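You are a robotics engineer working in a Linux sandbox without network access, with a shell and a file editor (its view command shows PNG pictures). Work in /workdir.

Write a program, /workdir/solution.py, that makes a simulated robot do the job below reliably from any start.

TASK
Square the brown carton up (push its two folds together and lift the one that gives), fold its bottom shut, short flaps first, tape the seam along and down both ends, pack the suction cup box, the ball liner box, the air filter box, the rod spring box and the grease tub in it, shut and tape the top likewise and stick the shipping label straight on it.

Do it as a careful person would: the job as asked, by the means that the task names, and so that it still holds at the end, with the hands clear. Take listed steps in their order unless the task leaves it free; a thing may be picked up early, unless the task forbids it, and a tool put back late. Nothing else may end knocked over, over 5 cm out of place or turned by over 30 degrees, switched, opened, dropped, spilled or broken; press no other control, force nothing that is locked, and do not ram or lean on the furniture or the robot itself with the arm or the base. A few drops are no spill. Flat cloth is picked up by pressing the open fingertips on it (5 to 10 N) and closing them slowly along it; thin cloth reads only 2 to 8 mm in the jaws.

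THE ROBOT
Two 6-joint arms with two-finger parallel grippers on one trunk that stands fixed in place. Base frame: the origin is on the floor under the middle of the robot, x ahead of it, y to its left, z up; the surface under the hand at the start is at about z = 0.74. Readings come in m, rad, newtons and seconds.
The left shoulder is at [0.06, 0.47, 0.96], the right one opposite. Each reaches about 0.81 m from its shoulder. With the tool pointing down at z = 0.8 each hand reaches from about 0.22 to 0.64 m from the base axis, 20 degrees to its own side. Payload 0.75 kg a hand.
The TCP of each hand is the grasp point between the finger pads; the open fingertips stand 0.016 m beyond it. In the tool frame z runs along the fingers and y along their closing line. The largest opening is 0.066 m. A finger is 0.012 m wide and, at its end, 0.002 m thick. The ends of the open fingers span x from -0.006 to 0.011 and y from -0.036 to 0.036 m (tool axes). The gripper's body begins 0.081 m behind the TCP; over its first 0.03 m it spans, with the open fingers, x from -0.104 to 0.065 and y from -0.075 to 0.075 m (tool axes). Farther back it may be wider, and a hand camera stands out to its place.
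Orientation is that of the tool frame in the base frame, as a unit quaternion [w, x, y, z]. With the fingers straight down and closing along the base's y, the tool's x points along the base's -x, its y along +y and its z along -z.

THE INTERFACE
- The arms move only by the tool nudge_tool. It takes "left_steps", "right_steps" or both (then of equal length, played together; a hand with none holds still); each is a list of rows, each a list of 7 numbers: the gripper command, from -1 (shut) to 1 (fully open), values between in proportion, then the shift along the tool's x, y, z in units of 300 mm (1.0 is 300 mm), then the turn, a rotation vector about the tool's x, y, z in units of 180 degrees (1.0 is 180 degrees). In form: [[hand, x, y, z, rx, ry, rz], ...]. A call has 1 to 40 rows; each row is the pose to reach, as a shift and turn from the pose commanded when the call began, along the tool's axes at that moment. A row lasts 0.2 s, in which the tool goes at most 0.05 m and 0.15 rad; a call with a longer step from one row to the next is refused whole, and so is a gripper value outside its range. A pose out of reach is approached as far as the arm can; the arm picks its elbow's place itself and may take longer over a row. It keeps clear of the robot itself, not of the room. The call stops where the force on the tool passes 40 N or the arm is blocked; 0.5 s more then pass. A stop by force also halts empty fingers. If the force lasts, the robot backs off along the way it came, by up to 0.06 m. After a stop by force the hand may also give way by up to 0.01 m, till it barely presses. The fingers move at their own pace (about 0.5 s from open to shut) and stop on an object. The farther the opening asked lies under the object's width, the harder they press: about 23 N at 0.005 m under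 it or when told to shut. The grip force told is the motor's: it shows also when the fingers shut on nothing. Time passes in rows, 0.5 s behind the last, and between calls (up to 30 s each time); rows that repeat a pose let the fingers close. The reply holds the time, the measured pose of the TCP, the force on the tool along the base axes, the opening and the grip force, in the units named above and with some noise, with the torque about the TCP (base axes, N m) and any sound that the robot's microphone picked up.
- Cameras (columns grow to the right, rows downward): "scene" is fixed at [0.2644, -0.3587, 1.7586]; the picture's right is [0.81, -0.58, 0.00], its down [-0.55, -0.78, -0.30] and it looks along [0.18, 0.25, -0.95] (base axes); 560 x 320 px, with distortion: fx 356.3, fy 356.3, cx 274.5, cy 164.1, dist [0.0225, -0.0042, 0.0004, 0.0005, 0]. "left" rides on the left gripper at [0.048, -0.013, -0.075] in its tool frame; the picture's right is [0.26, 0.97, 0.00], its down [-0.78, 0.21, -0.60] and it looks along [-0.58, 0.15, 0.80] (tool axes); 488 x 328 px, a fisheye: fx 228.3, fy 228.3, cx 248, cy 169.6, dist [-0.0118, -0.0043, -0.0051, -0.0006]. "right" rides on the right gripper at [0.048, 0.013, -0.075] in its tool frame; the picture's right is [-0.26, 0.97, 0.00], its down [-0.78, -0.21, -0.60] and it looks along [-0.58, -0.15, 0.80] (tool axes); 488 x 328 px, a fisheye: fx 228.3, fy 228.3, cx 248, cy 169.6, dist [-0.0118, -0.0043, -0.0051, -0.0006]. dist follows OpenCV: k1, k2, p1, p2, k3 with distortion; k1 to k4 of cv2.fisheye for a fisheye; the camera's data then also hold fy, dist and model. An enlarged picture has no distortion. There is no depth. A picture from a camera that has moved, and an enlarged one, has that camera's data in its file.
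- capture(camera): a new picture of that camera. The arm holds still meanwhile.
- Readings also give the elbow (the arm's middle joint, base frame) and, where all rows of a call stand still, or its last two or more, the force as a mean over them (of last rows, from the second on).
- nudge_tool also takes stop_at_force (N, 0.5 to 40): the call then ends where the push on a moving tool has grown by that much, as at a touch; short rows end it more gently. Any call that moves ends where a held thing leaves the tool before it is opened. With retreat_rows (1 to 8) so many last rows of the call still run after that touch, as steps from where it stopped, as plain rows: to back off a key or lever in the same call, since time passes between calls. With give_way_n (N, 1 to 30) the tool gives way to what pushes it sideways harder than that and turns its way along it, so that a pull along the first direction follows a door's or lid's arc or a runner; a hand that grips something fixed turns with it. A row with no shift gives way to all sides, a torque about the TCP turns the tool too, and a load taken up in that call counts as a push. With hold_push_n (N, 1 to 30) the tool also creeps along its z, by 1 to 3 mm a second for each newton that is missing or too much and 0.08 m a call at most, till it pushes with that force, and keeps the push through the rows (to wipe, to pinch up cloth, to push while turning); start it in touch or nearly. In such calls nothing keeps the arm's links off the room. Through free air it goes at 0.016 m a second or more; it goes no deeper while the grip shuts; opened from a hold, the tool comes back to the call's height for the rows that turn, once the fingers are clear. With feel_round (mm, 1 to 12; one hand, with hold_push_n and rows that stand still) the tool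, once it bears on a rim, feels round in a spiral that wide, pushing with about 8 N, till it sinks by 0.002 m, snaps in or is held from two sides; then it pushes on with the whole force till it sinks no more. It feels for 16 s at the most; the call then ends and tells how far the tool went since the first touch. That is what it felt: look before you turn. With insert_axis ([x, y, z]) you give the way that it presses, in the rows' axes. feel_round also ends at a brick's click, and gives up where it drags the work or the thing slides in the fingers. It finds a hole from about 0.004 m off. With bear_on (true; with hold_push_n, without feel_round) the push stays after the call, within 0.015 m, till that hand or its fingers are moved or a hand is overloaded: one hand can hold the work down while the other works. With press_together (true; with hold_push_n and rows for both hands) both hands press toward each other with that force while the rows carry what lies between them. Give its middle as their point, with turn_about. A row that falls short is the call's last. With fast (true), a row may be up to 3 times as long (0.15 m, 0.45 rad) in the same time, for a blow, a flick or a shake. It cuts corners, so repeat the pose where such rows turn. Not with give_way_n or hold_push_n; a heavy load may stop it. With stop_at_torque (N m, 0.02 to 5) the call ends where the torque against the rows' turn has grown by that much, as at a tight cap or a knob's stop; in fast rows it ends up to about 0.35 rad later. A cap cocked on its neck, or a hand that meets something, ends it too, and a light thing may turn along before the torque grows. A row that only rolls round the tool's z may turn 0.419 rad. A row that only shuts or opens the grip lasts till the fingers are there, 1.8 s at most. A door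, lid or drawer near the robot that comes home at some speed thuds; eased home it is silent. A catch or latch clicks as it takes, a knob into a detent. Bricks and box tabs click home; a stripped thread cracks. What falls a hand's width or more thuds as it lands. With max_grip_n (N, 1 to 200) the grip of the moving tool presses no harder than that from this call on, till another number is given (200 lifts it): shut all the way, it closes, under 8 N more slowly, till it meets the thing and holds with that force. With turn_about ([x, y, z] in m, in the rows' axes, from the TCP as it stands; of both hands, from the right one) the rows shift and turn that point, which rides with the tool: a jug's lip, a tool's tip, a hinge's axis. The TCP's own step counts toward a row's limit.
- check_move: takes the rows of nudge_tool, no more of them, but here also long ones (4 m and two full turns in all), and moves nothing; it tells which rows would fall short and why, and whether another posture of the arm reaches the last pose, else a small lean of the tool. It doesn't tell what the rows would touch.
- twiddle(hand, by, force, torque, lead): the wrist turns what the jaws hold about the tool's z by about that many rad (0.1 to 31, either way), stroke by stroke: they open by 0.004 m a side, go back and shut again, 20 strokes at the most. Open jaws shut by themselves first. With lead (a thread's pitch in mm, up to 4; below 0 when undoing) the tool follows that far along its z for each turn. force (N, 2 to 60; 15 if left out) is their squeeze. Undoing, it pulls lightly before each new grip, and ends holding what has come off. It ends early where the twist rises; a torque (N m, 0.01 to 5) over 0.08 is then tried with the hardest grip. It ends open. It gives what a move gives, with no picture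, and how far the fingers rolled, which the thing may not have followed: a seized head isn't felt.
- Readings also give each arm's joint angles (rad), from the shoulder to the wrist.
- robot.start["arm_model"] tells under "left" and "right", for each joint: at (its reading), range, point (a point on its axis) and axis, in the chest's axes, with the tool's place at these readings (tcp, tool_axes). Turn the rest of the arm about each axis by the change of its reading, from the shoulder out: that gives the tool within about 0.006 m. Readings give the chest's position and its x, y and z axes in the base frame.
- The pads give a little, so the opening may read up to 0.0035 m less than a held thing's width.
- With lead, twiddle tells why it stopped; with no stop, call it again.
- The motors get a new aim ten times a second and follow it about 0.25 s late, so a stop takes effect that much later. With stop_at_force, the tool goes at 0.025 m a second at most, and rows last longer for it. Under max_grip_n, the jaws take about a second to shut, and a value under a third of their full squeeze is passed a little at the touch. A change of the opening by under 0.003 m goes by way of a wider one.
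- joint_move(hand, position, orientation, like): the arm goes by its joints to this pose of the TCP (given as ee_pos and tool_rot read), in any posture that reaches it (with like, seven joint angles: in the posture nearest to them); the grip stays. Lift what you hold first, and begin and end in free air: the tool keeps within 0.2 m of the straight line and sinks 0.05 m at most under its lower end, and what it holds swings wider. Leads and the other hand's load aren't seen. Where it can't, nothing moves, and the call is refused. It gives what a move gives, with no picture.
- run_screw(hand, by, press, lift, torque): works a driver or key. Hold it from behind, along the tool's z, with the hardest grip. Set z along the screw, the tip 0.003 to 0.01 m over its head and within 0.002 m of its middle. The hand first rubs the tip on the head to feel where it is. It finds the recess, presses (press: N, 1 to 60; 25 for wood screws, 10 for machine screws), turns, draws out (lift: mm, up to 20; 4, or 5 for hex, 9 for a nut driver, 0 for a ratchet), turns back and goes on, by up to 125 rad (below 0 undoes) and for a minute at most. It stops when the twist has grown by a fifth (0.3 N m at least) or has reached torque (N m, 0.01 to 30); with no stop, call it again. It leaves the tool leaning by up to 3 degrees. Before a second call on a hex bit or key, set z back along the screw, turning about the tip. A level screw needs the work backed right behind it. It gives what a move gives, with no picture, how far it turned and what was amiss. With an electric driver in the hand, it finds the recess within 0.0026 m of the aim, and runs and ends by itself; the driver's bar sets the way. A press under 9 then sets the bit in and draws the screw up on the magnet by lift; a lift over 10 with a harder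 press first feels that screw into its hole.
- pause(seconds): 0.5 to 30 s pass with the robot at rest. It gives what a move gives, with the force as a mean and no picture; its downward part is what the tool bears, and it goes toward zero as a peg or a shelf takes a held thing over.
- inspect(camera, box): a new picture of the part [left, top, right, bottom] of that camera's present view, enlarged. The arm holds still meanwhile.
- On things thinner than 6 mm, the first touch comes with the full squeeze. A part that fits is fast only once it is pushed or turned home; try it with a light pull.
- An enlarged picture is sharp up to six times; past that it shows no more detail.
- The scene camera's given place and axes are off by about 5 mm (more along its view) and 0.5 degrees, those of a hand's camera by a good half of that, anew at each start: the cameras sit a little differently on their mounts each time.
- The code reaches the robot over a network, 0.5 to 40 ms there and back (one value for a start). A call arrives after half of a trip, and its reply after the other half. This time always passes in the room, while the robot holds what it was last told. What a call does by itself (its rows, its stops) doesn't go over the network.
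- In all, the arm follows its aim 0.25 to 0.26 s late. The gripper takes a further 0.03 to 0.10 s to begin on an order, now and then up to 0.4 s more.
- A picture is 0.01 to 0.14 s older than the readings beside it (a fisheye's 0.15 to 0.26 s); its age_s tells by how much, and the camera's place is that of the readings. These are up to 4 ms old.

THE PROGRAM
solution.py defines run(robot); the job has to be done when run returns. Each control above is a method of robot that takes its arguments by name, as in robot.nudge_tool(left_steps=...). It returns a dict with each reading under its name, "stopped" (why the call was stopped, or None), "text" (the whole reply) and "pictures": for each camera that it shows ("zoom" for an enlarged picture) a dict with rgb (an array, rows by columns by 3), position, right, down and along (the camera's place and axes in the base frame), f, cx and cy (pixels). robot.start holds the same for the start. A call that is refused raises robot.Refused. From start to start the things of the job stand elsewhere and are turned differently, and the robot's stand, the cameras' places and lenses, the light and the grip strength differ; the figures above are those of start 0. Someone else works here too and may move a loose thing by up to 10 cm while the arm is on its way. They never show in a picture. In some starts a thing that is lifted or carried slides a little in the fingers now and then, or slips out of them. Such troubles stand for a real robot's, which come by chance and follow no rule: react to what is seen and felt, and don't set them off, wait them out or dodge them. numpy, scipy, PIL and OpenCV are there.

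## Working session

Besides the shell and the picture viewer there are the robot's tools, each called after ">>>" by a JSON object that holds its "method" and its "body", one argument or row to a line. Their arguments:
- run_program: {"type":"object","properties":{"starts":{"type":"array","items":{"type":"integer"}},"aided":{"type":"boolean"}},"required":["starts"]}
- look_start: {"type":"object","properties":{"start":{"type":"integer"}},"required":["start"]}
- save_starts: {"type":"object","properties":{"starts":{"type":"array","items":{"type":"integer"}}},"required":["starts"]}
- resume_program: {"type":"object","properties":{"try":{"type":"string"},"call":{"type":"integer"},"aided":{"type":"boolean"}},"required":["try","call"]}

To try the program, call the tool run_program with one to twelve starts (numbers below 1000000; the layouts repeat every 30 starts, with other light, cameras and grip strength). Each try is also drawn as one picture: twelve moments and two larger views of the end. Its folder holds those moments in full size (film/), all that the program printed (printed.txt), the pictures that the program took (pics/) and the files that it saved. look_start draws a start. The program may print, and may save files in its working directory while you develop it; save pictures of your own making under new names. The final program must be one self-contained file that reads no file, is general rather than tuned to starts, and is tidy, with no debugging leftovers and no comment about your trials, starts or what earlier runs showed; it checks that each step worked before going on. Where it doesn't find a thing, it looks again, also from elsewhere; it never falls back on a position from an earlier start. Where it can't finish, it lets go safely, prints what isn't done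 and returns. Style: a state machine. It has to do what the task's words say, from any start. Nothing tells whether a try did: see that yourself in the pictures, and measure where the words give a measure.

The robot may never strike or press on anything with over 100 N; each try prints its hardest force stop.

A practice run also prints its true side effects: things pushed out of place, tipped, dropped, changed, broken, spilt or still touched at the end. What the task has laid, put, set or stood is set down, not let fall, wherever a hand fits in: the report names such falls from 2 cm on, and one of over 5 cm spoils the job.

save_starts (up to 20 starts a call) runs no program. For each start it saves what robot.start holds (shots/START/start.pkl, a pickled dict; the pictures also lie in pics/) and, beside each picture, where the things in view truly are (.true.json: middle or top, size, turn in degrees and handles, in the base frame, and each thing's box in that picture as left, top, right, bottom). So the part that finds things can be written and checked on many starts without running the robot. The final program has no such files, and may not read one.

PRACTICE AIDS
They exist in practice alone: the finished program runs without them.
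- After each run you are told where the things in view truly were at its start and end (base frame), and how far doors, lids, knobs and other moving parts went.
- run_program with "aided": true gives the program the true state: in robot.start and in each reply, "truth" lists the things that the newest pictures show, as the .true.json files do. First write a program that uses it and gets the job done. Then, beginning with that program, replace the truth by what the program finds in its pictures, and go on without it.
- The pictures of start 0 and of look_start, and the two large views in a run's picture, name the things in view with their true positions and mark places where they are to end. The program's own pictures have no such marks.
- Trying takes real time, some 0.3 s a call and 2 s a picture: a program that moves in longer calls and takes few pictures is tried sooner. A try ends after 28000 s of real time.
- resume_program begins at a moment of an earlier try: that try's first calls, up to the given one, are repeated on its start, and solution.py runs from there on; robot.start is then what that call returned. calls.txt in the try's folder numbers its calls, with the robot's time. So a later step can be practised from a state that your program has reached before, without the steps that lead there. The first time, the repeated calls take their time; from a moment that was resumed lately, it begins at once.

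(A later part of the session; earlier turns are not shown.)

```bash
cd /workdir; cat f/g_job.py
```

```text
# ---------------------------------------------------------------- the job, as a state machine

class Job(Bench):
    """Each state looks at what it works on, does its part, checks it and names the next state."""

    TRIES = 4
    AFTER_TROUBLE = {'slide_flat': 'make_room', 'square_up': 'make_room', 'fold_right': 'fold_left', 'hold_flaps': 'fold_left',
                     'tape': 'fold_left', 'check_tape': 'fold_left'}
    LEFT_HOLDS_ON = 'take_gun', 'lay_label'

    def __init__(self, robot):
        super().__init__(robot)
        self.shots, self.flat_goal, self.push_wanted = [], None, 18.5
        self.face, self.packed = 'bottom', []       # the carton's face that is up, and the goods that are in it
        self.seat, self.gun_place, self.label_grip = None, None, None
        self.failures, self.flaws = Counter(), []

    def run(self, state='survey'):
        for _ in range(150):
            try:
                state = getattr(self, state)()
            except Trouble as trouble:
                print(f'{state}: {trouble}')
                stage = state, self.face, len(self.packed)
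                self.failures[stage] += 1
                going_on = self.failures[stage] < self.TRIES
                self.let_go(['right'] if going_on and state in self.LEFT_HOLDS_ON else HANDS)
                if not going_on:
                    break
                state = self.AFTER_TROUBLE.get(state, state)
            if state == 'done':
                break
        if state != 'done':
            self.flaws.append(f'the job stopped at "{state}", at the carton\'s {self.face} with {len(self.packed)} goods packed')
        print(f'Not done: {"; ".join(self.flaws)}.' if self.flaws else 'The carton is packed, taped and labelled.')

    def let_go(self, hands):
        """Put back what is held, free the hands and take them out of the way."""
        for hand in hands:
            arm = self.arms[hand]
            for _ in range(2):
                try:
                    if hand == 'right' and self.seat and arm.width > 0.015:
                        self.arms.move(0.06, right=raised(arm.goal, 0.04))
                        self.put_gun_back()
                    if self.in_hand and self.in_hand[0] == hand:
                        self.arms.move(0.08, **{hand: raised(arm.goal, max(0.0, 0.985 - arm.goal[0][2]))})
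                        self.set_down(*self.in_hand)
                    arm.load, self.seat = [], None if hand == 'right' else self.seat
                    if arm.goal[0][2] < 1.02:
                        self.arms.grip(hand, min(OPEN, max(arm.opening, arm.width + 0.012)), 3)
                        p, R = arm.goal
                        back = p - 0.04 * R[:, 2] + 0.01 * UP
                        self.arms.move(0.06, **{hand: [(back, R), (back + 0.05 * UP, R)]})
                except Trouble as trouble:
                    print(f'letting go: {trouble}')
                try:
                    self.go(hand, self.parks(hand)[0])
                    break
                except Trouble as trouble:
                    print(f'letting go: {trouble}')

    # ---- where the carton is worked on

    def standing_place(self):
        return Carton(max(0.41, self.near + 0.11), -0.115, 102, 0, 0, 0, 0, 0, Carton.ON_FLAPS)

    def closing_place(self, face):
        if face == 'top':
            return self.packing_place()._replace(x=0.43, y=-0.14, yaw=144)
        return self.standing_place()._replace(x=max(0.385, self.near + 0.08), y=-0.15, yaw=145)

    def packing_place(self):
        return Carton(max(0.41, self.near + 0.1), -0.155, 128, 0, 0, 0, 0, 0, Carton.ON_BOTTOM)

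    # ---- states

    def survey(self):
        self.near, self.left, self.room = fit_room(self.look(outline_of([WORK_AREA]), 1, allowed=0))
        self.find_goods()
        self.find_label()
        self.find_gun()
        self.find_flat()
        self.extra = [block((0.25, 0.7), (-0.5, 0.3), (TABLE, 0.77))]
        return 'show_fingers'

    def show_fingers(self):
        self.shots = []
        for hand in HANDS:
            arm = self.arms[hand]
            for posture in self.showing_postures(hand):
                self.go(hand, posture)
                self.arms.grip(hand, OPEN, 1)
                self.shots.append((hand, arm.angles, arm.width, self.shown(self.enlarged(arm.tip[None], 0.075), masked=False)))
            self.go(hand, self.parks(hand)[0])
        for reach in (0.028, 0.012):
            self.learn(self.shots, [], reach)
        if self.learn(self.shots, [], 0.003) > 0.002:
            raise Trouble('the fingertips do not show where the joints put them')
        self.extra = []
        return 'touch_table'

    def touch_table(self):
        self.find_goods()
        self.find_flat()
        touches = []
        for hand in HANDS:
            for key in self.touching_keys(hand):
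                self.perform([stroke(0.12, **{hand: [raised(key, 0.1), raised(key, 0.03)]})], **{hand: 1})
                self.touch(hand, key)
                touches.append((hand, self.arms[hand].angles))
                self.arms.move(**{hand: raised(key, 0.1)})
            self.go(hand, self.parks(hand)[0])
        self.learn(self.shots, touches, 0.002)
        self.shots = []
        return 'make_room'

    def make_room(self):
        """Choose where to open the carton, and move the goods that would be in the way or out of reach later on."""
        self.find_goods()
        self.find_gun()
        self.find_flat()
        packing = self.packing_place()._replace(left=SPREAD_REST, right=SPREAD_REST)
        later = [Box(place.centre + UP * TABLE, rotz(place.yaw), V(HALF_LENGTH + 0.02, half, 0.05))
                 for place, half in ((self.standing_place(), HALF_WIDTH + 0.02), (self.closing_place('bottom'), HALF_WIDTH + 0.035),
                                     (packing, HALF_WIDTH + 0.075))]
        self.flat_goal, swept = self.place_to_open(later)
        taken = swept + later

        def merit(good, box):
            """How well a good could be taken from a place when its turn comes, or None."""
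            feeder = [part._replace(half=part.half + 0.003) for part in placed([FEEDER], *self.label[:2]) + [self.label]]
            solids = Solids(self.room + feeder + packing.bulk() + [self.goods[other] for other in GOODS[GOODS.index(good) + 1:]])
            ways = self.grasps('right', good, box, solids, packing_grasps(good)) or \
                self.grasps('left', good, box, solids, relay_grasps(good))
            return ways[0][0] if ways else None

        for _ in range(2 * len(GOODS)):
            blocking = [good for good in GOODS if Solids(taken).gap(good_shape(good, self.goods[good])) < 0]
            amiss = blocking + [good for good in GOODS if good not in blocking and merit(good, self.goods[good]) is None]
            if not amiss or not self.shift_one(amiss, taken, merit):
                break
            self.find_goods()
        if blocking:
            raise Trouble(f'there is no way to move the {blocking[0].name}')
        return 'slide_flat'

    def shift_one(self, goods, taken, merit):
        """Move one of these goods, or else a neighbour that hems one in; whether there was a way."""
        around = [self.goods[good]._replace(half=V(0.07, 0.07, 0.05)) for good in goods]
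        neighbours = [good for good, box in self.goods.items() if good not in goods and Solids(around).gap(corners(box)) < 0]
        for good in goods + neighbours:
            if way := self.plan_shift(good, HANDS, taken + around * (good in neighbours), merit):
                self.shift(good, *way)
                return True
        return False

    def place_to_open(self, later):
        """The place for the flat carton that needs the least moving of it and of the goods, and the room that it sweeps."""
        flat, gun = self.tube, Solids(placed(GUN_BOXES, *self.gun))
        fixed = Solids(self.room[2:] + placed([FEEDER], *self.label[:2]) + placed(GUN_BOXES, *self.gun))
        shapes = [shape for good, box in self.goods.items() if Solids(later).gap(shape := good_shape(good, box)) > 0]

        def slab(tube, margin):
            return Box(tube.middle, rotz(tube.yaw), FLAT_HALF + V(margin, margin, 0.03))

        def sweep(goal):
            way = [slab(mix(flat, goal, share), 0.008) for share in (0.5, 1)] if goal != flat else []
            return way + [Box(goal.fold - goal.along * 0.027, rotz(goal.yaw), V(0.048, 0.066, 0.05))]

        def rim(tube):
            return skin(slab(tube, 0)._replace(half=FLAT_HALF * FLAT), 0.04) + UP * 0.004

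        options = []
        for (dx, dy), turn in itertools.product(grid(0.12, 0.015), range(-45, 46, 5)):
            yaw = flat.yaw + turn
            goal = Tube(*(flat.middle + V(dx, dy, 0) - heading(yaw) * norm((flat.middle - flat.fold) * FLAT))[:2].tolist(), yaw, flat.angle)
            if math.hypot(dx, dy) < 0.001 and not turn:
                options.append((-0.4, flat))
            elif -105 < yaw < -60 and min(goal.x, (goal.fold + goal.along * 0.4)[0]) > self.near + 0.07:
                options.append((10 * math.hypot(dx, dy) + abs(turn) / 40, goal))
        found, room = [], min(0.006, fixed.gap(rim(flat)))
        for cost, goal in sorted(options):
            if found and cost > min(found)[0]:
                break
            margin = 0.004 if goal == flat or self.flat_goal else 0.012
            if self.strength(goal) < self.push_wanted + 100 * margin or gun.gap(hand_points(*beside_folds(goal, 0)[1][:3])) < margin or \
                    min(fixed.gap(rim(mix(flat, goal, share))) for share in (0.5, 1)) < room - 1e-6:
                continue
            solids = Solids(sweep(goal))
            cost += sum(solids.gap(shape) < 0 for shape in shapes)
            if found and cost > min(found)[0]:
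                continue
            tube = opened(goal)
            works = [[together(0, [beside_folds(goal, 0)])] + raising_walls(goal), standing(tube, self.standing_place())]
            works += [dragging(flat, goal, self.arms.shoulders)] if goal != flat else []
            if all(map(self.reaches, works)):
                found.append((cost, goal))
        if not found:
            raise Trouble('there is no place to open the carton')
        return min(found)[1], sweep(min(found)[1])

    def slide_flat(self):
        if self.flat_goal == self.tube:
            return 'square_up'
        self.perform(dragging(self.tube, self.flat_goal, self.arms.shoulders), left=0, right=0)
        self.tube = self.flat_goal
        return 'make_room'

    def strength(self, flat):
        return min(self.arms[hand].strength(key[0], flat.along) for hand, key in zip(HANDS, beside_folds(flat, 0)))

    def square_up(self):
        flat, arms = self.tube, self.arms
        start = [together(0.12, [beside_folds(flat, 0.1), beside_folds(flat, 0.03)])]
        self.approach(start + [together(0, [squeezing(flat, (0, 0), 0, 0)])] + raising_walls(flat), left=0, right=0)
        self.play(start)
        floors = []
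        for hand, key in zip(HANDS, beside_folds(flat, 0)):
            self.touch(hand, key)
            floors.append(arms[hand].tip[2] - TABLE)
            arms.move(0.03, **{hand: raised(key, floors[-1] + 0.001)})
        if max(map(abs, floors)) > 0.006:
            raise Trouble('a finger came down on the carton')
        self.play([stroke(0.02, left=fold_key(flat, 'left', -0.016, floors[0] - 0.002, press=5)),
                   together(0.02, [squeezing(flat, floors, 8, 0)], 2)])
        strength = min(self.strength(flat), 30)
        for push in np.linspace(15, strength, math.ceil((strength - 15) / 4) + 1):
            self.play([together(0.03, [squeezing(flat, floors, 9, 0.03), squeezing(flat, floors, push, 0.03)], 2)])
            span = norm(arms.left.tip - arms.right.tip)
            self.play([together(0.025, [squeezing(flat, floors, push, 0.065)], 2)])
            if norm(arms.left.tip - arms.right.tip) < span - 0.025:
                raise Trouble('the fold has slipped off the fingers')
            if norm(arms.left.tip - arms.right.tip) < span - 0.004:
                break
        else:
            self.play([together(0.03, [squeezing(flat, floors, 7, 0.065), squeezing(flat, floors, 7, 0.004), beside_folds(flat, 0.005)])])
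            self.push_wanted = min(strength + 3, 25)
            raise Trouble('the fold did not give')
        self.play(raising_walls(flat, floors))
        self.tube = opened(flat)
        return 'stand_up'

    def stand_up(self):
        try:
            self.find_tube()
        except Trouble:
            self.find_flat()
            return 'make_room'
        goal = self.standing_place()
        strokes = standing(self.tube, goal)
        self.approach(strokes, left=0, right=0)
        self.play(strokes)
        self.tube, self.carton = None, goal
        return 'fold_short'

    def align(self, goal):
        """Slide the standing carton to a place."""
        for allowed in (0.008, 0.014, 0.022):
            if norm(self.carton.centre - goal.centre) < allowed and abs(self.carton.yaw - goal.yaw) < 300 * allowed:
                return
            goal = self.carton._replace(x=goal.x, y=goal.y, yaw=goal.yaw)
            strokes = pulling(self.carton, goal)
            self.approach(strokes, right=1)
            self.play(strokes[:2])
            self.carton = goal
            self.play(strokes[2:])
            self.find_carton()

    def fold_short(self):
        self.find_carton()
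        if not self.reaches(folding_short(self.carton)):
            self.align(self.standing_place())
        self.perform(folding_short(self.carton), left=0, right=0)
        self.carton = self.carton._replace(near=SHORT_REST, far=SHORT_REST, skew=self.carton.skew / 3)
        self.find_carton(near=(0, 76), far=(0, 76))
        if min(self.carton.near, self.carton.far) < 45:
            raise Trouble('a short flap did not stay folded')
        return 'fold_left'

    def fold(self, side, stages):
        """Play the stages of folding a long flap, and keep track of where it would spring back to."""
        for strokes, rest in zip(stages, (-90, 8, 35)):
            self.carton = self.carton._replace(**{side: max(getattr(self.carton, side), rest)})
            self.play(strokes)
        self.carton = self.carton._replace(near=90, far=90, **{side: 90})

    def fold_left(self):
        """The right hand ends up on the left flap; flaps that have been shut before only need pressing down."""
        shut = [side for side in ('left', 'right') if getattr(self.carton, side) >= SHUT_REST]
        self.carton = self.carton._replace(**dict.fromkeys(shut, SHUT_REST))
        self.find_carton()
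        if 'right' in shut:
            self.perform(pressing(self.carton, 0, 0.018, OPEN), right=1)
            self.carton = self.carton._replace(left=90, right=90)
            return 'hold_flaps'
        self.align(self.closing_place(self.face))
        if shut:
            self.perform(pressing(self.carton, 0.032, 0.012, 0), right=1)
            self.carton = self.carton._replace(left=90)
        else:
            stages = folding_left(self.carton)
            self.approach(sum(stages, []) + folding_right(self.carton, self.arms.right.goal)[0], right=1, left=-1)
            self.fold('left', stages)
        return 'fold_right'

    def fold_right(self):
        self.find_carton(free=[])
        stages = folding_right(self.carton, self.arms.right.goal)
        self.approach(sum(stages, []), left=-1)
        self.fold('right', stages)
        return 'hold_flaps'

    def hold_flaps(self):
        """The left hand takes the flaps over; both hands first slide the carton back if it has strayed too far for the gun."""
        self.find_carton(free=['left'])
        carton, goal = self.carton, self.closing_place(self.face)
        self.perform(self.first_in_reach((straddling(carton, lean) for lean in (35, 45, 55)), 1), left=1)
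        if not self.taping_way(carton, DROOPED._replace(droop=54)):
            self.carton = carton._replace(x=goal.x, y=goal.y, yaw=goal.yaw)
            self.play(carrying([self.arms[hand].goal for hand in HANDS], carton, self.carton))
        self.arms.move(0.1, right=[raised(self.arms.right.goal, 0.058), flap_press(self.carton, -0.1, 0.1, OPEN)])
        return 'take_gun'

    def taping_way(self, carton, seat):
        """The least leans with which the gun gets up the far end and the left hand steadies the carton, or None."""
        tilt = next((tilt for tilt in (0, 4, 8, 12) if self.reaches(sum(taping(carton, seat, tilt), []), 1, -0.1)), None)
        lean = next((lean for lean in (55, 64, 72) if self.reaches(steadying(carton, lean), 1, -0.1)), None)
        return None if None in (tilt, lean) else (tilt, lean)

    def take_gun(self):
        self.find_gun(free=['right'])
        arm, (p, R) = self.arms.right, self.gun
        waist = bearing(PICKED.tool(p, R)[0] - arm.kin.shoulder)
        twist, middle = max(0, waist + 9 - bearing(R[:, 0])), p + R @ V(PICKED.along, 0.035, 0)
        self.gun_place = place = middle + rotz(twist) @ (p - middle), rotz(twist) @ R
        key = (*gun_arc(place, 0, 0), 0.055)
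        lift = [gun_arc(place, angle, angle / 4) for angle in range(10, 61, 10)]
        self.approach([stroke(0, right=[raised(key, 0.1), key, *lift])], right=1)
        self.arms.move(right=raised(key, 0.045), hold=1)
        shift = self.correction('tape gun', p, gun_shift(self.view_from('right'), p, R))
        self.gun_place = place[0] + shift, place[1]
        key, *lift = [(point + shift, axes) for point, axes, *_ in (key, *lift)]
        self.arms.settle('right')
        self.arms.move(0.04, right=[raised(key, 0.042), key], hold=1)
        self.arms.settle('right')
        self.arms.grip('right', 0)
        self.check_gun()
        self.arms.limit_grip('right', 23)
        self.arms.move(0.08, right=lift)
        self.seat = DROOPED
        arm.load = placed(GUN_BOXES, *self.seat.gun(np.zeros(3), np.eye(3)))
        self.arms.glide('right', arm.aim - V(0, 0.2, 0, 0, 0, 0))
        self.arms.limit_grip('right', 200)
        self.check_gun()
        self.gun = None
        return 'tape'

    def check_gun(self):
        if not 0.017 < self.arms.right.width < 0.026:
            self.seat, self.arms.right.load = None, []
            raise Trouble('the tape gun is not in the hand')

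    def measure_seat(self):
        """Show the gun to the scene camera, to learn how it sits in the hand."""
        arm, options = self.arms.right, []
        solids, rim = Solids(self.obstacles() + self.arms.left.boxes()), outline_of(self.carton.boxes()[:4])
        for x, y, z, yaw, lean in itertools.product((0.44, 0.52), (-0.44, -0.36, -0.28), (0.9, 0.97), (130, 160), (30, 50, 70)):
            p, R = gun_upright(V(x, y, z), heading(yaw), lean)
            q = self.posture('right', [self.seat.tool(p, R)], 1)[0]
            if q is not None and arm.kin.ease(q) > 0.1 and solids.gap(arm.points(q)) > 0.03:
                points = p + np.vstack([shape for _, shape in GUN_LOOKS]) @ R.T
                uv = self.view.project(points)
                hidden = Solids(arm.boxes(q, bare=True) + self.arms.left.boxes()).hide(points, self.view.eye, 0.005)
                lost = (hidden | (uv < 5).any(1) | (uv > self.view.size - 5).any(1)).mean()
                options.append((lost + 0.5 * self.hidden('right', rim, q) - 0.3 * unit(self.view.eye - p) @ R[:, 2], tuple(q)))
        for _, q in sorted(options)[:2]:
            self.go('right', V(*q))
            self.arms.grip('right', 0, 2)
            picture = self.shown(self.enlarged(outline_of(placed(GUN_BOXES, *self.seat.gun(*arm.pose))), 0.03), masked=False)
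            if seat := fit_seat(picture, arm.pose):
                self.seat = seat
                arm.load = placed(GUN_BOXES, *seat.gun(np.zeros(3), np.eye(3)))
                return
        raise Trouble('the tape gun is not to be seen in the hand')

    def tape(self):
        self.measure_seat()
        self.find_carton(free=[])
        carton, way = self.carton, self.taping_way(self.carton, self.seat)
        if not way:
            raise Trouble('the seam is out of reach')
        far, near = taping(carton, self.seat, way[0])
        self.approach(far + near, right=1)
        self.arms.settle('right')
        self.play(far)
        p, R = self.arms.left.goal
        self.arms.move(0.08, left=[(p + UP * 0.05, R), (p + UP * 0.08 + carton.along * 0.05 + carton.across * 0.12, R)])
        self.perform(steadying(carton, way[1]), left=1)
        self.play(near)
        self.check_gun()
        self.arms.move(0.08, left=raised(self.arms.left.goal, 0.1))
        self.put_gun_back()
        return 'check_tape'

    def check_tape(self):
        """Look along the seam and down both ends; a short tape is gone over again, twice at the most."""
        self.find_carton()
        carton, bare = self.carton, []
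        seam = np.array([carton.at(along, 0, CARD / 2) for along in np.linspace(-0.09, 0.09, 7)])
        if not taped(self.look(outline_of(carton.boxes()[:4]), allowed=0), seam, carton.across):
            bare.append('along the seam')
        for hand, side, sign, turn in (('left', 'near', 1, -25), ('right', 'far', -1, 135)):
            self.perform(eyeing(hand, carton.at(sign * OUTSIDE), heading(carton.yaw + turn), 0.06), **{hand: 1})
            if not taped(self.view_from(hand), [carton.at(sign * OUTSIDE, 0, -down) for down in (0.013, 0.026)], carton.across):
                bare.append(f'down the {side} end')
        if bare:
            flaw = f'tape is missing {" and ".join(bare)} of the {self.face}'
            if self.failures['check_tape', self.face, len(self.packed)] < 2:
                raise Trouble(flaw)
            self.flaws.append(flaw)
        return 'take_label' if self.face == 'top' else 'bring_round'

    def put_gun_back(self):
        lower = [gun_arc(self.gun_place, angle, max(0, angle - 40) / 2) for angle in (55, 45, 40, 30, 20, 10, 5, 0)]
        self.approach([stroke(0, right=[raised(lower[0], 0.06), *lower])], right=1)
        self.arms.move(0.06, right=lower, hold=1)
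        self.arms.grip('right', 0.05)
        self.gun, self.seat, self.arms.right.load = self.gun_place, None, []
        self.arms.move(right=raised(lower[-1], 0.12))

    def bring_round(self):
        """Carry the carton to where the hands can turn it over."""
        self.find_carton()
        goal = self.standing_place()
        self.perform(tipping(held_at(self.carton, BOTTOM_UP + 0.006), held_at(goal, BOTTOM_UP + 0.006), 0.88, (0, 0)), left=-1, right=0)
        self.carton = self.carton._replace(x=goal.x, y=goal.y, yaw=goal.yaw)
        return 'lay_on_side'

    def lay_on_side(self):
        self.find_carton()
        goal = self.standing_place()
        self.perform(tipping(held_at(self.carton, BOTTOM_UP), held_at(goal, ON_SIDE), 0.9, (-45, 45)), left=0, right=0)
        self.carton = self.carton._replace(x=goal.x - 0.02, y=goal.y, yaw=goal.yaw)
        return 'set_upright'

    def set_upright(self):
        goal = self.packing_place()._replace(skew=-self.carton.skew)
        self.perform(tipping(held_at(self.standing_place(), ON_SIDE), held_at(goal, UPRIGHT), 0.87, (-45, 41)), left=0, right=0)
        self.carton, self.face = goal, 'top'
        return 'spread'

    def spread(self):
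        self.find_carton()
        self.perform(self.first_in_reach(spreading(self.carton, stretch) for stretch in (15, 25, 35)), left=0, right=0)
        self.carton = self.carton._replace(left=SPREAD_REST, right=SPREAD_REST)
        self.find_carton(left=(-76, 0), right=(-76, 0))
        if max(self.carton.left, self.carton.right) > -40:
            raise Trouble('a long flap did not stay out')
        self.carton = self.carton._replace(left=SPREAD_REST, right=SPREAD_REST)
        return 'pack'

    def pack(self):
        """Put the next good in its slot; the left hand first brings over one that the right hand cannot take."""
        def ways(good, box):
            return self.grasps('right', good, box, Solids(self.obstacles(but=good)), packing_grasps(good))

        def relays(good, box):
            return len(self.grasps('left', good, box, Solids(self.obstacles(but=good)), relay_grasps(good))) / 30 or None

        good = GOODS[len(self.packed)]
        for _ in range(4):
            self.find_good(good)
            if found := ways(good, self.goods[good]):
                break
            way = self.plan_shift(good, ['left'], [], lambda good, box: (ways(good, box) or [[None]])[0][0]) or \
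                self.plan_shift(good, HANDS, [], relays)
            if not way:
                raise Trouble(f'there is no way to bring the {good.name} over')
            self.shift(good, *way)
            self.go(way[0], self.parks(way[0])[0])
        else:
            raise Trouble(f'the {good.name} is still out of reach')
        self.find_carton(free=['left'])
        x, y, turn, lean, roll = good.slot
        place = self.carton.centre + rotz(self.carton.yaw) @ V(x, y, 0) / 1000
        slot = good_box(good, *place[:2], self.carton.yaw, TABLE + 0.011 + abs(sind(roll)) * good.size[1] / 2000)
        key = good_key(slot, Grasp(turn, lean, roll))
        self.take('right', good, found[0][1])
        self.put('right', good, key, 0.985 - key[0][2], min(OPEN, good.size[1] / 1000 + 0.008))
        self.packed.append(good)
        return 'pack' if len(self.packed) < len(GOODS) else 'gather'

    def gather(self):
        self.find_carton()
        self.perform(gathering(self.carton), left=0, right=0)
        self.carton = self.carton._replace(left=GATHERED_REST, right=GATHERED_REST)
        self.find_carton(left=(-70, 0), right=(-70, 0))
        if min(self.carton.left, self.carton.right) < -40:
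            raise Trouble('a long flap is still out')
        self.carton = self.carton._replace(left=GATHERED_REST, right=GATHERED_REST)
        return 'fold_short'

    def take_label(self):
        self.find_carton()
        self.find_label()

        def room(grip):
            swing, peel_bend, lay_bend = grip
            return min(0.008, self.room_for('left', peeling(self.label, swing), self.obstacles(but='label'), peel_bend),
                       self.room_for('left', sum(labelling(self.carton, swing), []), self.room, lay_bend)) - 0.006 * (peel_bend != lay_bend)

        self.label_grip = swing, bend, _ = max(itertools.product((0, 10, -10, 20, -20, 30, -30, 40), (-1, 1), (-1, 1)), key=room)
        strokes = peeling(self.label, swing)
        self.approach(strokes, left=bend)
        self.play(strokes[:1])
        self.arms.settle('left')
        self.play(strokes[1:])
        left_over = fit_label(self.look(corners(self.label), 0.03, free=['right']))
        if left_over and norm(left_over.centre - self.label.centre) < 0.025:
            raise Trouble('the label is still on its feeder')
        p, R = self.arms.left.goal
        self.arms.left.load = [Box(TIP + (self.label.axes[:, 0] * 0.04 - UP * 0.035) @ R, R.T @ self.label.axes, V(0.045, 0.038, 0.035))]
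        return 'lay_label'

    def lay_label(self):
        swing, _, bend = self.label_grip
        lean = 12 if self.reaches(dabbing(self.carton.at(-0.045, LABEL_HALF[1]), self.carton.along, 12), 1) else 2
        laying, leaving = labelling(self.carton, swing, lean)
        self.approach(laying + leaving, left=bend)
        self.play(laying[:1])
        self.arms.settle('left')
        self.play(laying[1:])
        self.arms.left.load = []
        self.perform(leaving, right=1)
        return 'press_label'

    def press_label(self):
        self.find_carton()
        carton = self.carton
        top = Box(carton.at(), rotz(carton.yaw), V(HALF_LENGTH, HALF_WIDTH, 0))
        label = self.seek('label', lambda picture, _: fit_label(picture, carton.crease + CARD), [top])
        if abs(wrap(bearing(label.axes[:, 0]) - carton.yaw, 180)) > 10 or norm((label.centre - top.centre) * FLAT) > 0.08:
            raise Trouble('the label does not lie straight on the carton')
        middle = label.centre * FLAT + UP * carton.crease
        points = [middle + carton.along * along for along in (0.024, 0.046, 0, -0.042)]
        self.perform(self.first_in_reach([part for point in points for part in dabbing(point, carton.along, lean)]
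                                         for lean in (12, 0, -15)), right=1)
        for hand in HANDS:
            self.go(hand, self.parks(hand)[0])
        return 'done'


def run(robot):
    cv2.setNumThreads(1)
    Job(robot).run()
```

```bash
cd /workdir; cat f/f_bench.py; ls shots | tr '\n' ' '; cat tmp/off.py
```

```text
# ---------------------------------------------------------------- the bench: what is where, and how to look and to get about

PARKS = {'left': [(0.33, 0.36, 1.05), (0.25, 0.62, 1.02)],
         'right': [(0.33, -0.46, 1.08), (0.2, -0.47, 1.08), (0.17, -0.3, 1.05), (0.06, -0.27, 1.05), (0.06, -0.16, 1.05)]}
WORK_AREA = block((0.27, 0.74), (-0.56, 0.26), (TABLE, TABLE + 0.06))


def outline_of(boxes):
    return np.vstack([skin(box, 0.06) for box in boxes])


class Bench:
    def __init__(self, robot):
        self.arms = Arms(robot)
        self.camera = np.eye(3), np.zeros(3)
        self.view = Picture(robot.start['pictures']['scene'], *self.camera)
        self.near, self.left, self.room = fit_room(self.shown(robot.start['pictures']['scene']))
        self.goods, self.gun, self.label, self.tube, self.carton = {}, None, None, None, None
        self.in_hand, self.doubted, self.spoilt, self.chance = None, None, set(), np.random.default_rng(1)
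        self.extra = [block((0.25, 0.75), (-0.66, 0.3), (TABLE, 0.82))]

    # ---- getting about

    def obstacles(self, but=None):
        boxes = self.room + self.extra + [box for good, box in self.goods.items() if good != but]
        if self.gun and but != 'gun':
            boxes += placed(GUN_BOXES, *self.gun)
        if self.label:
            boxes += placed([FEEDER], *self.label[:2]) + [self.label] * (but != 'label')
        if self.tube:
            boxes += self.tube.boxes()
        return boxes + (self.carton.bulk() if self.carton else [])

    def posture(self, hand, keys, bend=0):
        """The best posture from which the hand can follow the keys, with the wrist bent a given way if told, and its ease."""
        arm, found = self.arms[hand], []
        for q in arm.kin.postures(*keys[0][:2]):
            if q[4] * bend >= 0 and (way := arm.follow(keys, q)):
                ease = min(map(arm.kin.ease, way))
                found.append((ease + 0.1 * (q[4] > 0), q, ease))
        return max(found, key=lambda item: item[0])[1:] if found else (None, -1)

    def reaches(self, strokes, bend=0, ease=0.0):
        return all(self.posture(hand, keys, bend)[1] > ease for hand in HANDS if (keys := keys_of(strokes, hand)))

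    def first_in_reach(self, variants, bend=0):
        for strokes in variants:
            if self.reaches(strokes, bend):
                break
        return strokes

    def room_for(self, hand, strokes, obstacles, bend):
        """How freely a hand can do its part of the strokes; below zero where it cannot."""
        arm, keys = self.arms[hand], keys_of(strokes, hand)
        q, ease = self.posture(hand, keys, bend)
        if q is None:
            return -1
        return min(ease / 10, *(Solids(obstacles).gap(arm.points(q, 0.03)) for q in arm.follow(keys, q)))

    def go(self, hand, posture):
        arm = self.arms[hand]
        for q in self.arms.route(hand, posture, self.obstacles()):
            gently = arm.load and q[4] * arm.aim[4] > 0 and min(abs(q[4]), abs(arm.aim[4])) > 0.15
            (self.arms.glide if gently else self.arms.swing)(hand, q)

    def approach(self, strokes, **bends):
        """Bring the named hands to where their strokes begin."""
        postures = {hand: self.posture(hand, keys_of(strokes, hand), bend)[0] for hand, bend in bends.items()}
        for hand, posture in postures.items():
            if posture is None:
                raise Trouble(f'the work is out of the {hand} hand\'s reach')
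        for hand, posture in postures.items():
            other = OTHER[hand]
            if other in bends and Solids(self.arms[other].boxes()).gap(self.arms[hand].points(posture)) < 0.02:
                self.go(other, self.parks(other)[0])
            self.go(hand, posture)

    def play(self, strokes):
        for part in strokes:
            try:
                self.arms.move(part.speed, 0.5, part.hold, **part.ways)
            except Trouble:
                if not part.may_stop:
                    raise
            if part.check and not part.check[0](self.arms):
                raise Trouble(part.check[1])

    def perform(self, strokes, **bends):
        self.approach(strokes, **bends)
        self.play(strokes)

    def parks(self, hand):
        """Postures that keep an arm out of the way, the handiest first."""
        arm, found = self.arms[hand], []
        for place in np.array(PARKS[hand]):
            back = (arm.kin.shoulder - place) * FLAT
            q = max(arm.kin.postures(place, leaning(back, 10, back)), key=lambda q: q[4])
            if not found or Solids(self.room).gap(arm.points(q)) > 0.025:
                found.append(q)
        return found

    def touch(self, hand, key):
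        """Lower the hand through a key till the table stops it; the height of its lowest point there."""
        arm = self.arms[hand]
        self.arms.move(**{hand: raised(key, 0.018)}, hold=1)
        free, weight = arm.lag[2], arm.force[2]
        for depth in np.arange(0.001, 0.03, 0.004):
            self.arms.move(0.03, hold=1, **{hand: raised(key, -depth)})
            if arm.lag[2] - free > 0.006 or arm.force[2] - weight > 11:
                return hand_points(*arm.pose, arm.width)[:, 2].min() + 0.0005
        raise Trouble('the table is not where it was thought to be')

    # ---- looking

    def shown(self, data, masked=True):
        return Picture(data, *self.camera, [box for hand in HANDS if masked for box in self.arms[hand].boxes()])

    def enlarged(self, points, margin):
        """What the scene camera shows round these points."""
        uv, shape = self.view.project(points), V(1.75, 1)
        half = (np.ptp(uv, axis=0) / 2 + margin * self.view.focal / norm(points.mean(0) - self.view.eye)) / shape
        half = min(max(half.max(), 27), (self.view.size / shape).min() / 2) * shape
        middle = np.clip((uv.min(0) + uv.max(0)) / 2, half, self.view.size - half)
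        box = np.r_[middle - half, middle + half].round().astype(int).tolist()
        return self.arms.robot.inspect(camera='scene', box=box)['pictures']['zoom']

    def hidden(self, hand, points, posture=None):
        return Solids(self.arms[hand].boxes(posture)).hide(points, self.view.eye, 0.01).mean()

    def look(self, points, margin=0.02, free=HANDS, allowed=0.03):
        """A picture of these points, with the free hands out of the way."""
        for hand in free:
            if (now := self.hidden(hand, points)) > allowed:
                share, n = min((max(self.hidden(hand, points, q), allowed), n) for n, q in enumerate(self.parks(hand)))
                if share < now:
                    self.go(hand, self.parks(hand)[n])
        return self.shown(self.enlarged(points, margin))

    def seek(self, name, fit, boxes, free=HANDS, allowed=0.03):
        """Find a thing where it was last, else with a wider and freer view, else anywhere on the table."""
        points = outline_of(boxes)
        for attempt in range(2 if boxes[0] is WORK_AREA else 0, 3):
            if attempt == 2:
                points = outline_of([WORK_AREA])
            if (found := fit(self.look(points, (0.035, 0.12, 0.04)[attempt], free, 0 if attempt else allowed), attempt)) is not None:
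                return found
        raise Trouble(f'the {name} is not to be seen')

    def find_good(self, good):
        """Where the scene camera does not show a good, the hands' cameras look for it."""
        last = self.goods.get(good, WORK_AREA)
        try:
            self.goods[good] = self.seek(good.name, lambda picture, _: fit_good(picture, good), [last])
        except Trouble:
            for hand in HANDS:
                toward = (self.arms[hand].kin.shoulder - last.centre) * FLAT
                point = last.centre * FLAT + UP * 0.9 + unit(toward) * max(0.03, norm(toward) - 0.62)
                self.perform(eyeing(hand, point, toward, 0.09), **{hand: 1})
                if box := fit_good(self.view_from(hand), good):
                    self.goods[good] = box
                    return
            raise

    def find_goods(self):
        picture = self.look(outline_of(list(self.goods.values()) or [block((0.28, 0.62), (self.left - 0.36, self.left), (TABLE, 0.78))]))
        for good in GOODS:
            if box := fit_good(picture, good):
                self.goods[good] = box
            else:
                self.find_good(good)

    def find_gun(self, free=HANDS):
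        boxes = placed(GUN_BOXES, *self.gun) if self.gun else [WORK_AREA]
        self.gun = self.seek('tape gun', lambda picture, _: fit_gun(picture), boxes, free)

    def find_label(self):
        self.label = self.seek('label', lambda picture, _: fit_label(picture), [self.label or WORK_AREA])

    def find_flat(self):
        def fit(picture, attempt):
            if self.tube and not attempt:
                return fit_flat(picture, self.tube.middle, 0.03, self.tube.yaw + np.arange(-8, 9, 2))
            return fit_flat(picture, V(0.43, self.left - 0.45, 0), 0.16, range(-135, -44, 2))

        self.tube = self.seek('flat carton', fit, self.tube.boxes() if self.tube else [WORK_AREA])

    def find_tube(self):
        self.tube = self.seek('opened carton', lambda picture, _: fit_tube(picture, self.tube), self.tube.boxes(), allowed=0.1)

    def find_carton(self, free=HANDS, **flaps):
        def fit(picture, attempt):
            return fit_carton(picture, self.carton, flaps, *((0.035, 14, 0.3), (0.09, 24, 0.2), (0.12, 36, 0.16))[attempt])

        self.carton = self.seek('carton', fit, self.carton.boxes(), free, 0.1)

    def view_from(self, hand):
        data = self.arms.robot.capture(camera=hand)['pictures'][hand]
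        (p0, R0), (p1, R1) = self.arms[hand].read_pose, self.arms[hand].pose
        return Picture(data, R1 @ R0.T, p1 + R1 @ R0.T @ (data['position'] - p0) - data['position'])

    def correction(self, name, place, shift):
        """What to add to a thing's place, when a hand's camera shows it shifted by so much (None: not at all).

        A big shift means that it has been moved, unless the scene camera has found it in the same place twice.
        """
        confirmed = self.doubted is not None and norm(self.doubted - place) < 0.008
        self.doubted = None
        if shift is not None and norm(shift) < (0.03 if confirmed else 0.02):
            return shift * 0.65
        if not confirmed:
            self.doubted = place
            raise Trouble(f'the {name} has been moved')
        return np.zeros(3)

    # ---- learning the errors of the camera and of the joints

    def showing_postures(self, hand, count=9):
        """Varied postures in which the scene camera sees both fingertips, in a short order."""
        arm, solids = self.arms[hand], Solids(self.obstacles())
        found, sideways = [], (-0.16, 0.18) if hand == 'left' else (-0.46, 0.04)
        for _ in range(4000):
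            point = self.chance.uniform((0.3, sideways[0], 0.815), (0.6, sideways[1], 1.02))
            toward = heading(bearing(arm.kin.shoulder - point) + self.chance.uniform(-130, 130))
            p, R = tip_at(point, leaning(toward, self.chance.uniform(25, 95), toward) @ rotz(self.chance.uniform(-180, 180)))
            uv, sight = self.view.project(point), unit(self.view.eye - point) @ R
            ground = point + (point - self.view.eye) * (point[2] - TABLE) / (self.view.eye - point)[2]
            if (uv < 30).any() or (uv > self.view.size - 30).any() or abs(sight[1]) > 0.6 or sight[2] > 0.2 or \
                    ground[0] < self.near + 0.04:
                continue
            q = min(arm.kin.postures(p, R), key=lambda q: abs(q[3]), default=None)
            if q is None or arm.kin.ease(q) < 0.1 or solids.gap(arm.points(q)) < 0.03:
                continue
            tips = point + np.array([V(0, s * 0.034, -z) for s in (1, -1) for z in (0, 0.02)]) @ R.T
            if not Solids(placed(PALM, p, R) + arm.boxes(q)[-2:]).hide(tips, self.view.eye, 0.012).any():
                found.append(q)
            if len(found) == 4 * count:
                break
        chosen, order = found[:1], [arm.aim]
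        for _ in range(min(count, len(found)) - 1):
            chosen.append(max(found, key=lambda q: min(norm((q - other) * V(3, 3, 3, 1, 1, 0.3)) for other in chosen)))
        while chosen:
            chosen.sort(key=lambda q: -np.abs(q - order[-1]).max())
            order.append(chosen.pop())
        return order[1:]

    def touching_keys(self, hand):
        """Two free spots on the table, far apart, that the hand reaches."""
        kin, found = self.arms[hand].kin, []
        solids = Solids([box for box in self.obstacles() if box is not self.room[1]])
        for x, y in itertools.product(np.arange(self.near + 0.05, 0.68, 0.02), self.left - np.arange(0.03, 0.75, 0.02)):
            toward = (kin.shoulder - V(x, y, 0)) * FLAT
            if 0.3 < norm(toward) < 0.68 and (room := solids.gap(V(x, y, TABLE + 0.005)[None])) > 0.03:
                key = tip_at(V(x, y, TABLE), leaning(toward, np.interp(norm(toward), (0.5, 0.68), (5, 40)), toward), 0)
                found.append((min(room, 0.06), key))
        found = [key for _, key in sorted(found, key=lambda item: -item[0])[:150]
                 if solids.gap(hand_points(*key)) > 0.022 and self.posture(hand, [raised(key, 0.1), raised(key, -0.02)], 1)[1] > 0.05]
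        return found[:1] + sorted(found[1:], key=lambda key: -norm(key[0] - found[0][0]))[:1]

    def learn(self, shots, touches, reach):
        """Fit the errors to the fingertips in these pictures and to the touches; how well that fits."""
        sights = []
        for hand, angles, width, picture in shots:
            picture.place(*self.camera)
            pose = self.arms[hand].kin.pose(angles + self.arms[hand].offsets)
            sights.append((hand, angles, picture, find_fingers(picture, *pose, width, reach)))
        if reach < 0.005 and min(sum(len(sight[3]) for sight in sights if sight[0] == hand) for hand in HANDS) < 8:
            raise Trouble('too few fingertips were seen')
        errors, misfit = solve_errors(self.arms, sights, touches)
        self.camera = rmat(errors[:3]), errors[3:6]
        self.view.place(*self.camera)
        for hand, offsets in zip(HANDS, errors[6:].reshape(2, 6)):
            arm = self.arms[hand]
            arm.aim, arm.offsets = arm.aim + offsets - arm.offsets, offsets
        return misfit

    # ---- handling the goods

    def grasps(self, hand, good, box, solids, options):
        """The options by which the hand can take a good from above, the best first, with their merits."""
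        arm, found, lies_there = self.arms[hand], [], box is self.goods.get(good)
        for grasp in options:
            if lies_there and (hand, good, grasp) in self.spoilt:
                continue
            key = good_key(box, grasp)
            low, high = (max(arm.kin.postures(*raised(key, up)), key=lambda q: q[4], default=None) for up in (0, 0.07))
            if low is None or high is None or min(low[4], high[4]) < 0 or np.abs(low - high).max() > 0.9:
                continue
            if (ease := min(arm.kin.ease(low), arm.kin.ease(high))) > 0 and min(low[2], high[2]) > (0.5 if lies_there else 0.62):
                gap = min(solids.gap(arm.points(q, opening_for(good))) for q in (low, (low + high) / 2, high))
                if gap > 0.003:
                    askew = abs(grasp.roll) + abs(wrap(grasp.turn, 90)) * (good != TUB)
                    found.append((50 * min(gap, 0.012) + ease - abs(grasp.lean) / 100 - askew / 30, grasp))
        return sorted(found, reverse=True)

    def take(self, hand, good, grasp):
        arm, box = self.arms[hand], self.goods[good]
        key = (*good_key(box, grasp), opening_for(good))
        self.approach([stroke(0, **{hand: [raised(key, 0.07), key]})], **{hand: 1})
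        self.arms.move(**{hand: raised(key, 0.04)}, hold=1)
        seen = fit_good(self.view_from(hand), good)
        box = box._replace(centre=box.centre + self.correction(good.name, box.centre, seen and seen.centre - box.centre))
        key = good_key(box, grasp)
        self.arms.settle(hand)
        self.arms.move(0.05, hold=1, **{hand: [raised(key, 0.036), key]})
        if arm.lag[2] > 0.006:
            self.spoilt.add((hand, good, grasp))
            raise Trouble(f'a finger came down on the {good.name}')
        self.arms.grip(hand, 0)
        self.check_held(hand, good)
        p, R = arm.goal
        arm.load = [Box((box.centre - p) @ R, R.T @ box.axes, box.half)]
        self.in_hand = hand, good, grasp, self.goods.pop(good)
        self.arms.move(0.1, **{hand: raised(key, 0.07)})
        self.check_held(hand, good)

    def check_held(self, hand, good):
        if abs(self.arms[hand].width + 0.002 - good.size[1] / 1000) > 0.006:
            self.arms[hand].load, self.in_hand = [], None
            raise Trouble(f'the {good.name} is not in the {hand} hand')

    def put(self, hand, good, key, height, opening):
        """Carry a good to a height over a key, set it down there and leave it."""
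        self.approach([stroke(0, **{hand: [raised(key, height), key]})], **{hand: 1})
        self.check_held(hand, good)
        self.arms.move(**{hand: raised(key, min(height, 0.09))}, hold=1)
        self.arms.settle(hand)
        self.play([stroke(0.08, **{hand: raised(key, 0.02)}), stroke(0.03, 1, **{hand: key})])
        self.check_held(hand, good)
        if self.arms[hand].lag[2] > 0.015:
            raise Trouble(f'the {good.name} has come down on something')
        self.arms.grip(hand, opening, 3)
        self.arms[hand].load, self.in_hand = [], None
        self.arms.move(0.1, **{hand: raised(key, height)})

    def free_spots(self, good, solids):
        """Places on the table with room for a good, the roomiest first."""
        spots = [(min(solids.gap(V(x, y, TABLE + 0.02)[None]), x - self.near + 0.014, 0.07), x, y)
                 for x in np.arange(self.near + 0.038, 0.68, 0.02) for y in self.left - np.arange(0.045, 0.72, 0.022)]
        return [(room, x, y) for room, x, y in sorted(spots, reverse=True) if room > good.size[0] / 2000 + 0.018]

    def plan_shift(self, good, hands, taken, merit):
        """A hand, a grasp and the best free place to move a good to, clear of the boxes that are taken; or None."""
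        box, things = self.goods[good], self.obstacles(but=good)
        solids = Solids(things)
        spots = self.free_spots(good, Solids([thing for thing in things if thing is not self.room[1]] + taken))
        ways = sorted(((value, hand, grasp) for hand in hands
                       for value, grasp in self.grasps(hand, good, box, solids, any_grasp(good))), reverse=True)
        tried, found = set(), {}
        for _, hand, grasp in ways:
            if (hand, grasp.lean) in tried or found or len(tried) > 8:
                continue
            tried.add((hand, grasp.lean))
            for room, x, y in spots:
                reach = [norm((self.arms[name].kin.shoulder - V(x, y, 0)) * FLAT) for name in (hand, 'right')]
                if reach[0] > 0.6 + 0.19 * sind(abs(grasp.lean)) or len(found) > 5 or (hands == ['left'] and reach[1] > 0.67):
                    continue
                for yaw in range(0, 360, 30):
                    goal = good_box(good, x, y, yaw)
                    if (way := self.grasps(hand, good, goal, solids, [grasp])) and (value := merit(good, goal)) is not None:
                        found.setdefault((x, y), []).append((min(value, way[0][0]) + 10 * room, (hand, grasp, goal)))
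        return max(sum(found.values(), []), key=lambda item: item[0])[1] if found else None

    def set_down(self, hand, good, grasp, goal):
        self.put(hand, good, raised(good_key(goal, grasp), -0.001), 0.07, opening_for(good))
        self.goods[good] = goal

    def shift(self, good, hand, grasp, goal):
        self.take(hand, good, grasp)
        self.set_down(hand, good, grasp, goal)


def opening_for(good):
    return min(OPEN, good.size[1] / 1000 + 0.02)


def turns_of(good):
    return range(0, 360, 30 if good == TUB else 90 if good.size[0] == good.size[1] else 180)


def packing_grasps(good):
    return [Grasp(turn, good.slot[3], 0) for turn in turns_of(good)]


def relay_grasps(good):
    return [Grasp(turn, lean, roll) for turn in turns_of(good) for lean in (0, 15, -15, 30, -30, -42)
            for roll in ((0,) if good == TUB else (0, 12, -12))]


def any_grasp(good):
    askew = ((0, 0), (0, 12), (0, -12), (0, 22), (0, -22), (20, 14), (20, -14), (-20, 14), (-20, -14))
    return [Grasp(turn + twist, lean, roll) for turn in turns_of(good) for lean in (0, 15, -15, 30, -30, -42, -52)
            for twist, roll in (askew[:1] if good == TUB else askew)]
0 1 10 11 12 13 14 15 16 17 18 19 2 20 21 22 23 24 25 26 27 28 29 3 4 5 6 7 8 9 """offline: J,L=restore('067_start9', call) gives a Dev job with the readings of that call"""
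import sys,os,glob,pickle,zlib
os.environ['OMP_NUM_THREADS']=os.environ['OPENBLAS_NUM_THREADS']='1'
src=''.join(open(f).read() for f in sorted(glob.glob('/workdir/f/[a-z]_*.py')))
exec(compile(src,'all','exec'),globals())
from util import load
_logs={}
class Stub:
    start=None; truth={}; n=0; now={}
def restore(run,call):
    d=glob.glob(f'/workdir/runs/{run}')[0]
    if d not in _logs: _logs[d]=load(d)
    L=_logs[d]; n=max(k for k in (int(os.path.basename(f)[3:-4]) for f in glob.glob(d+'/ck_*.bin')) if k<=call)
    ck=pickle.loads(zlib.decompress(open(f'{d}/ck_{n}.bin','rb').read()))
    J=Dev(Stub(),ck); J.state=ck['state']; base=ck['n']-(n if os.path.exists(d+'/ck_0.bin') else 0)
    first=min(int(os.path.basename(f)[3:-4]) for f in glob.glob(d+'/ck_*.bin')); L=[None]*first+L
    for k in range(call,max(first-1,call-30),-1):
        if 'left_ee_pos' in L[k][2]:
            for h in HANDS: J.arms[h].read(L[k][2]); J.arms[h].aim=J.arms[h].angles+J.arms[h].offsets
            break
    return J,L
def zoom(J,L,call,masked=True): return J.shown(L[call][2]['pictures']['zoom'],masked)
def truth(L,call): return {t['name']:t for t in L[call][2].get('truth') or []}
def draw(P,*pointsets,scale=1.5):
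    im=cv2.resize(P.data['rgb'][...,::-1].copy(),None,fx=scale,fy=scale)
    for pts,c in zip(pointsets,[(255,0,255),(255,255,0),(0,255,0),(0,255,255)]*3):
        uv=pts if pts.shape[1]==2 else P.project(pts)
        for u in uv*scale: cv2.circle(im,tuple(int(round(a)) for a in u),1,c,-1)
    return im
```

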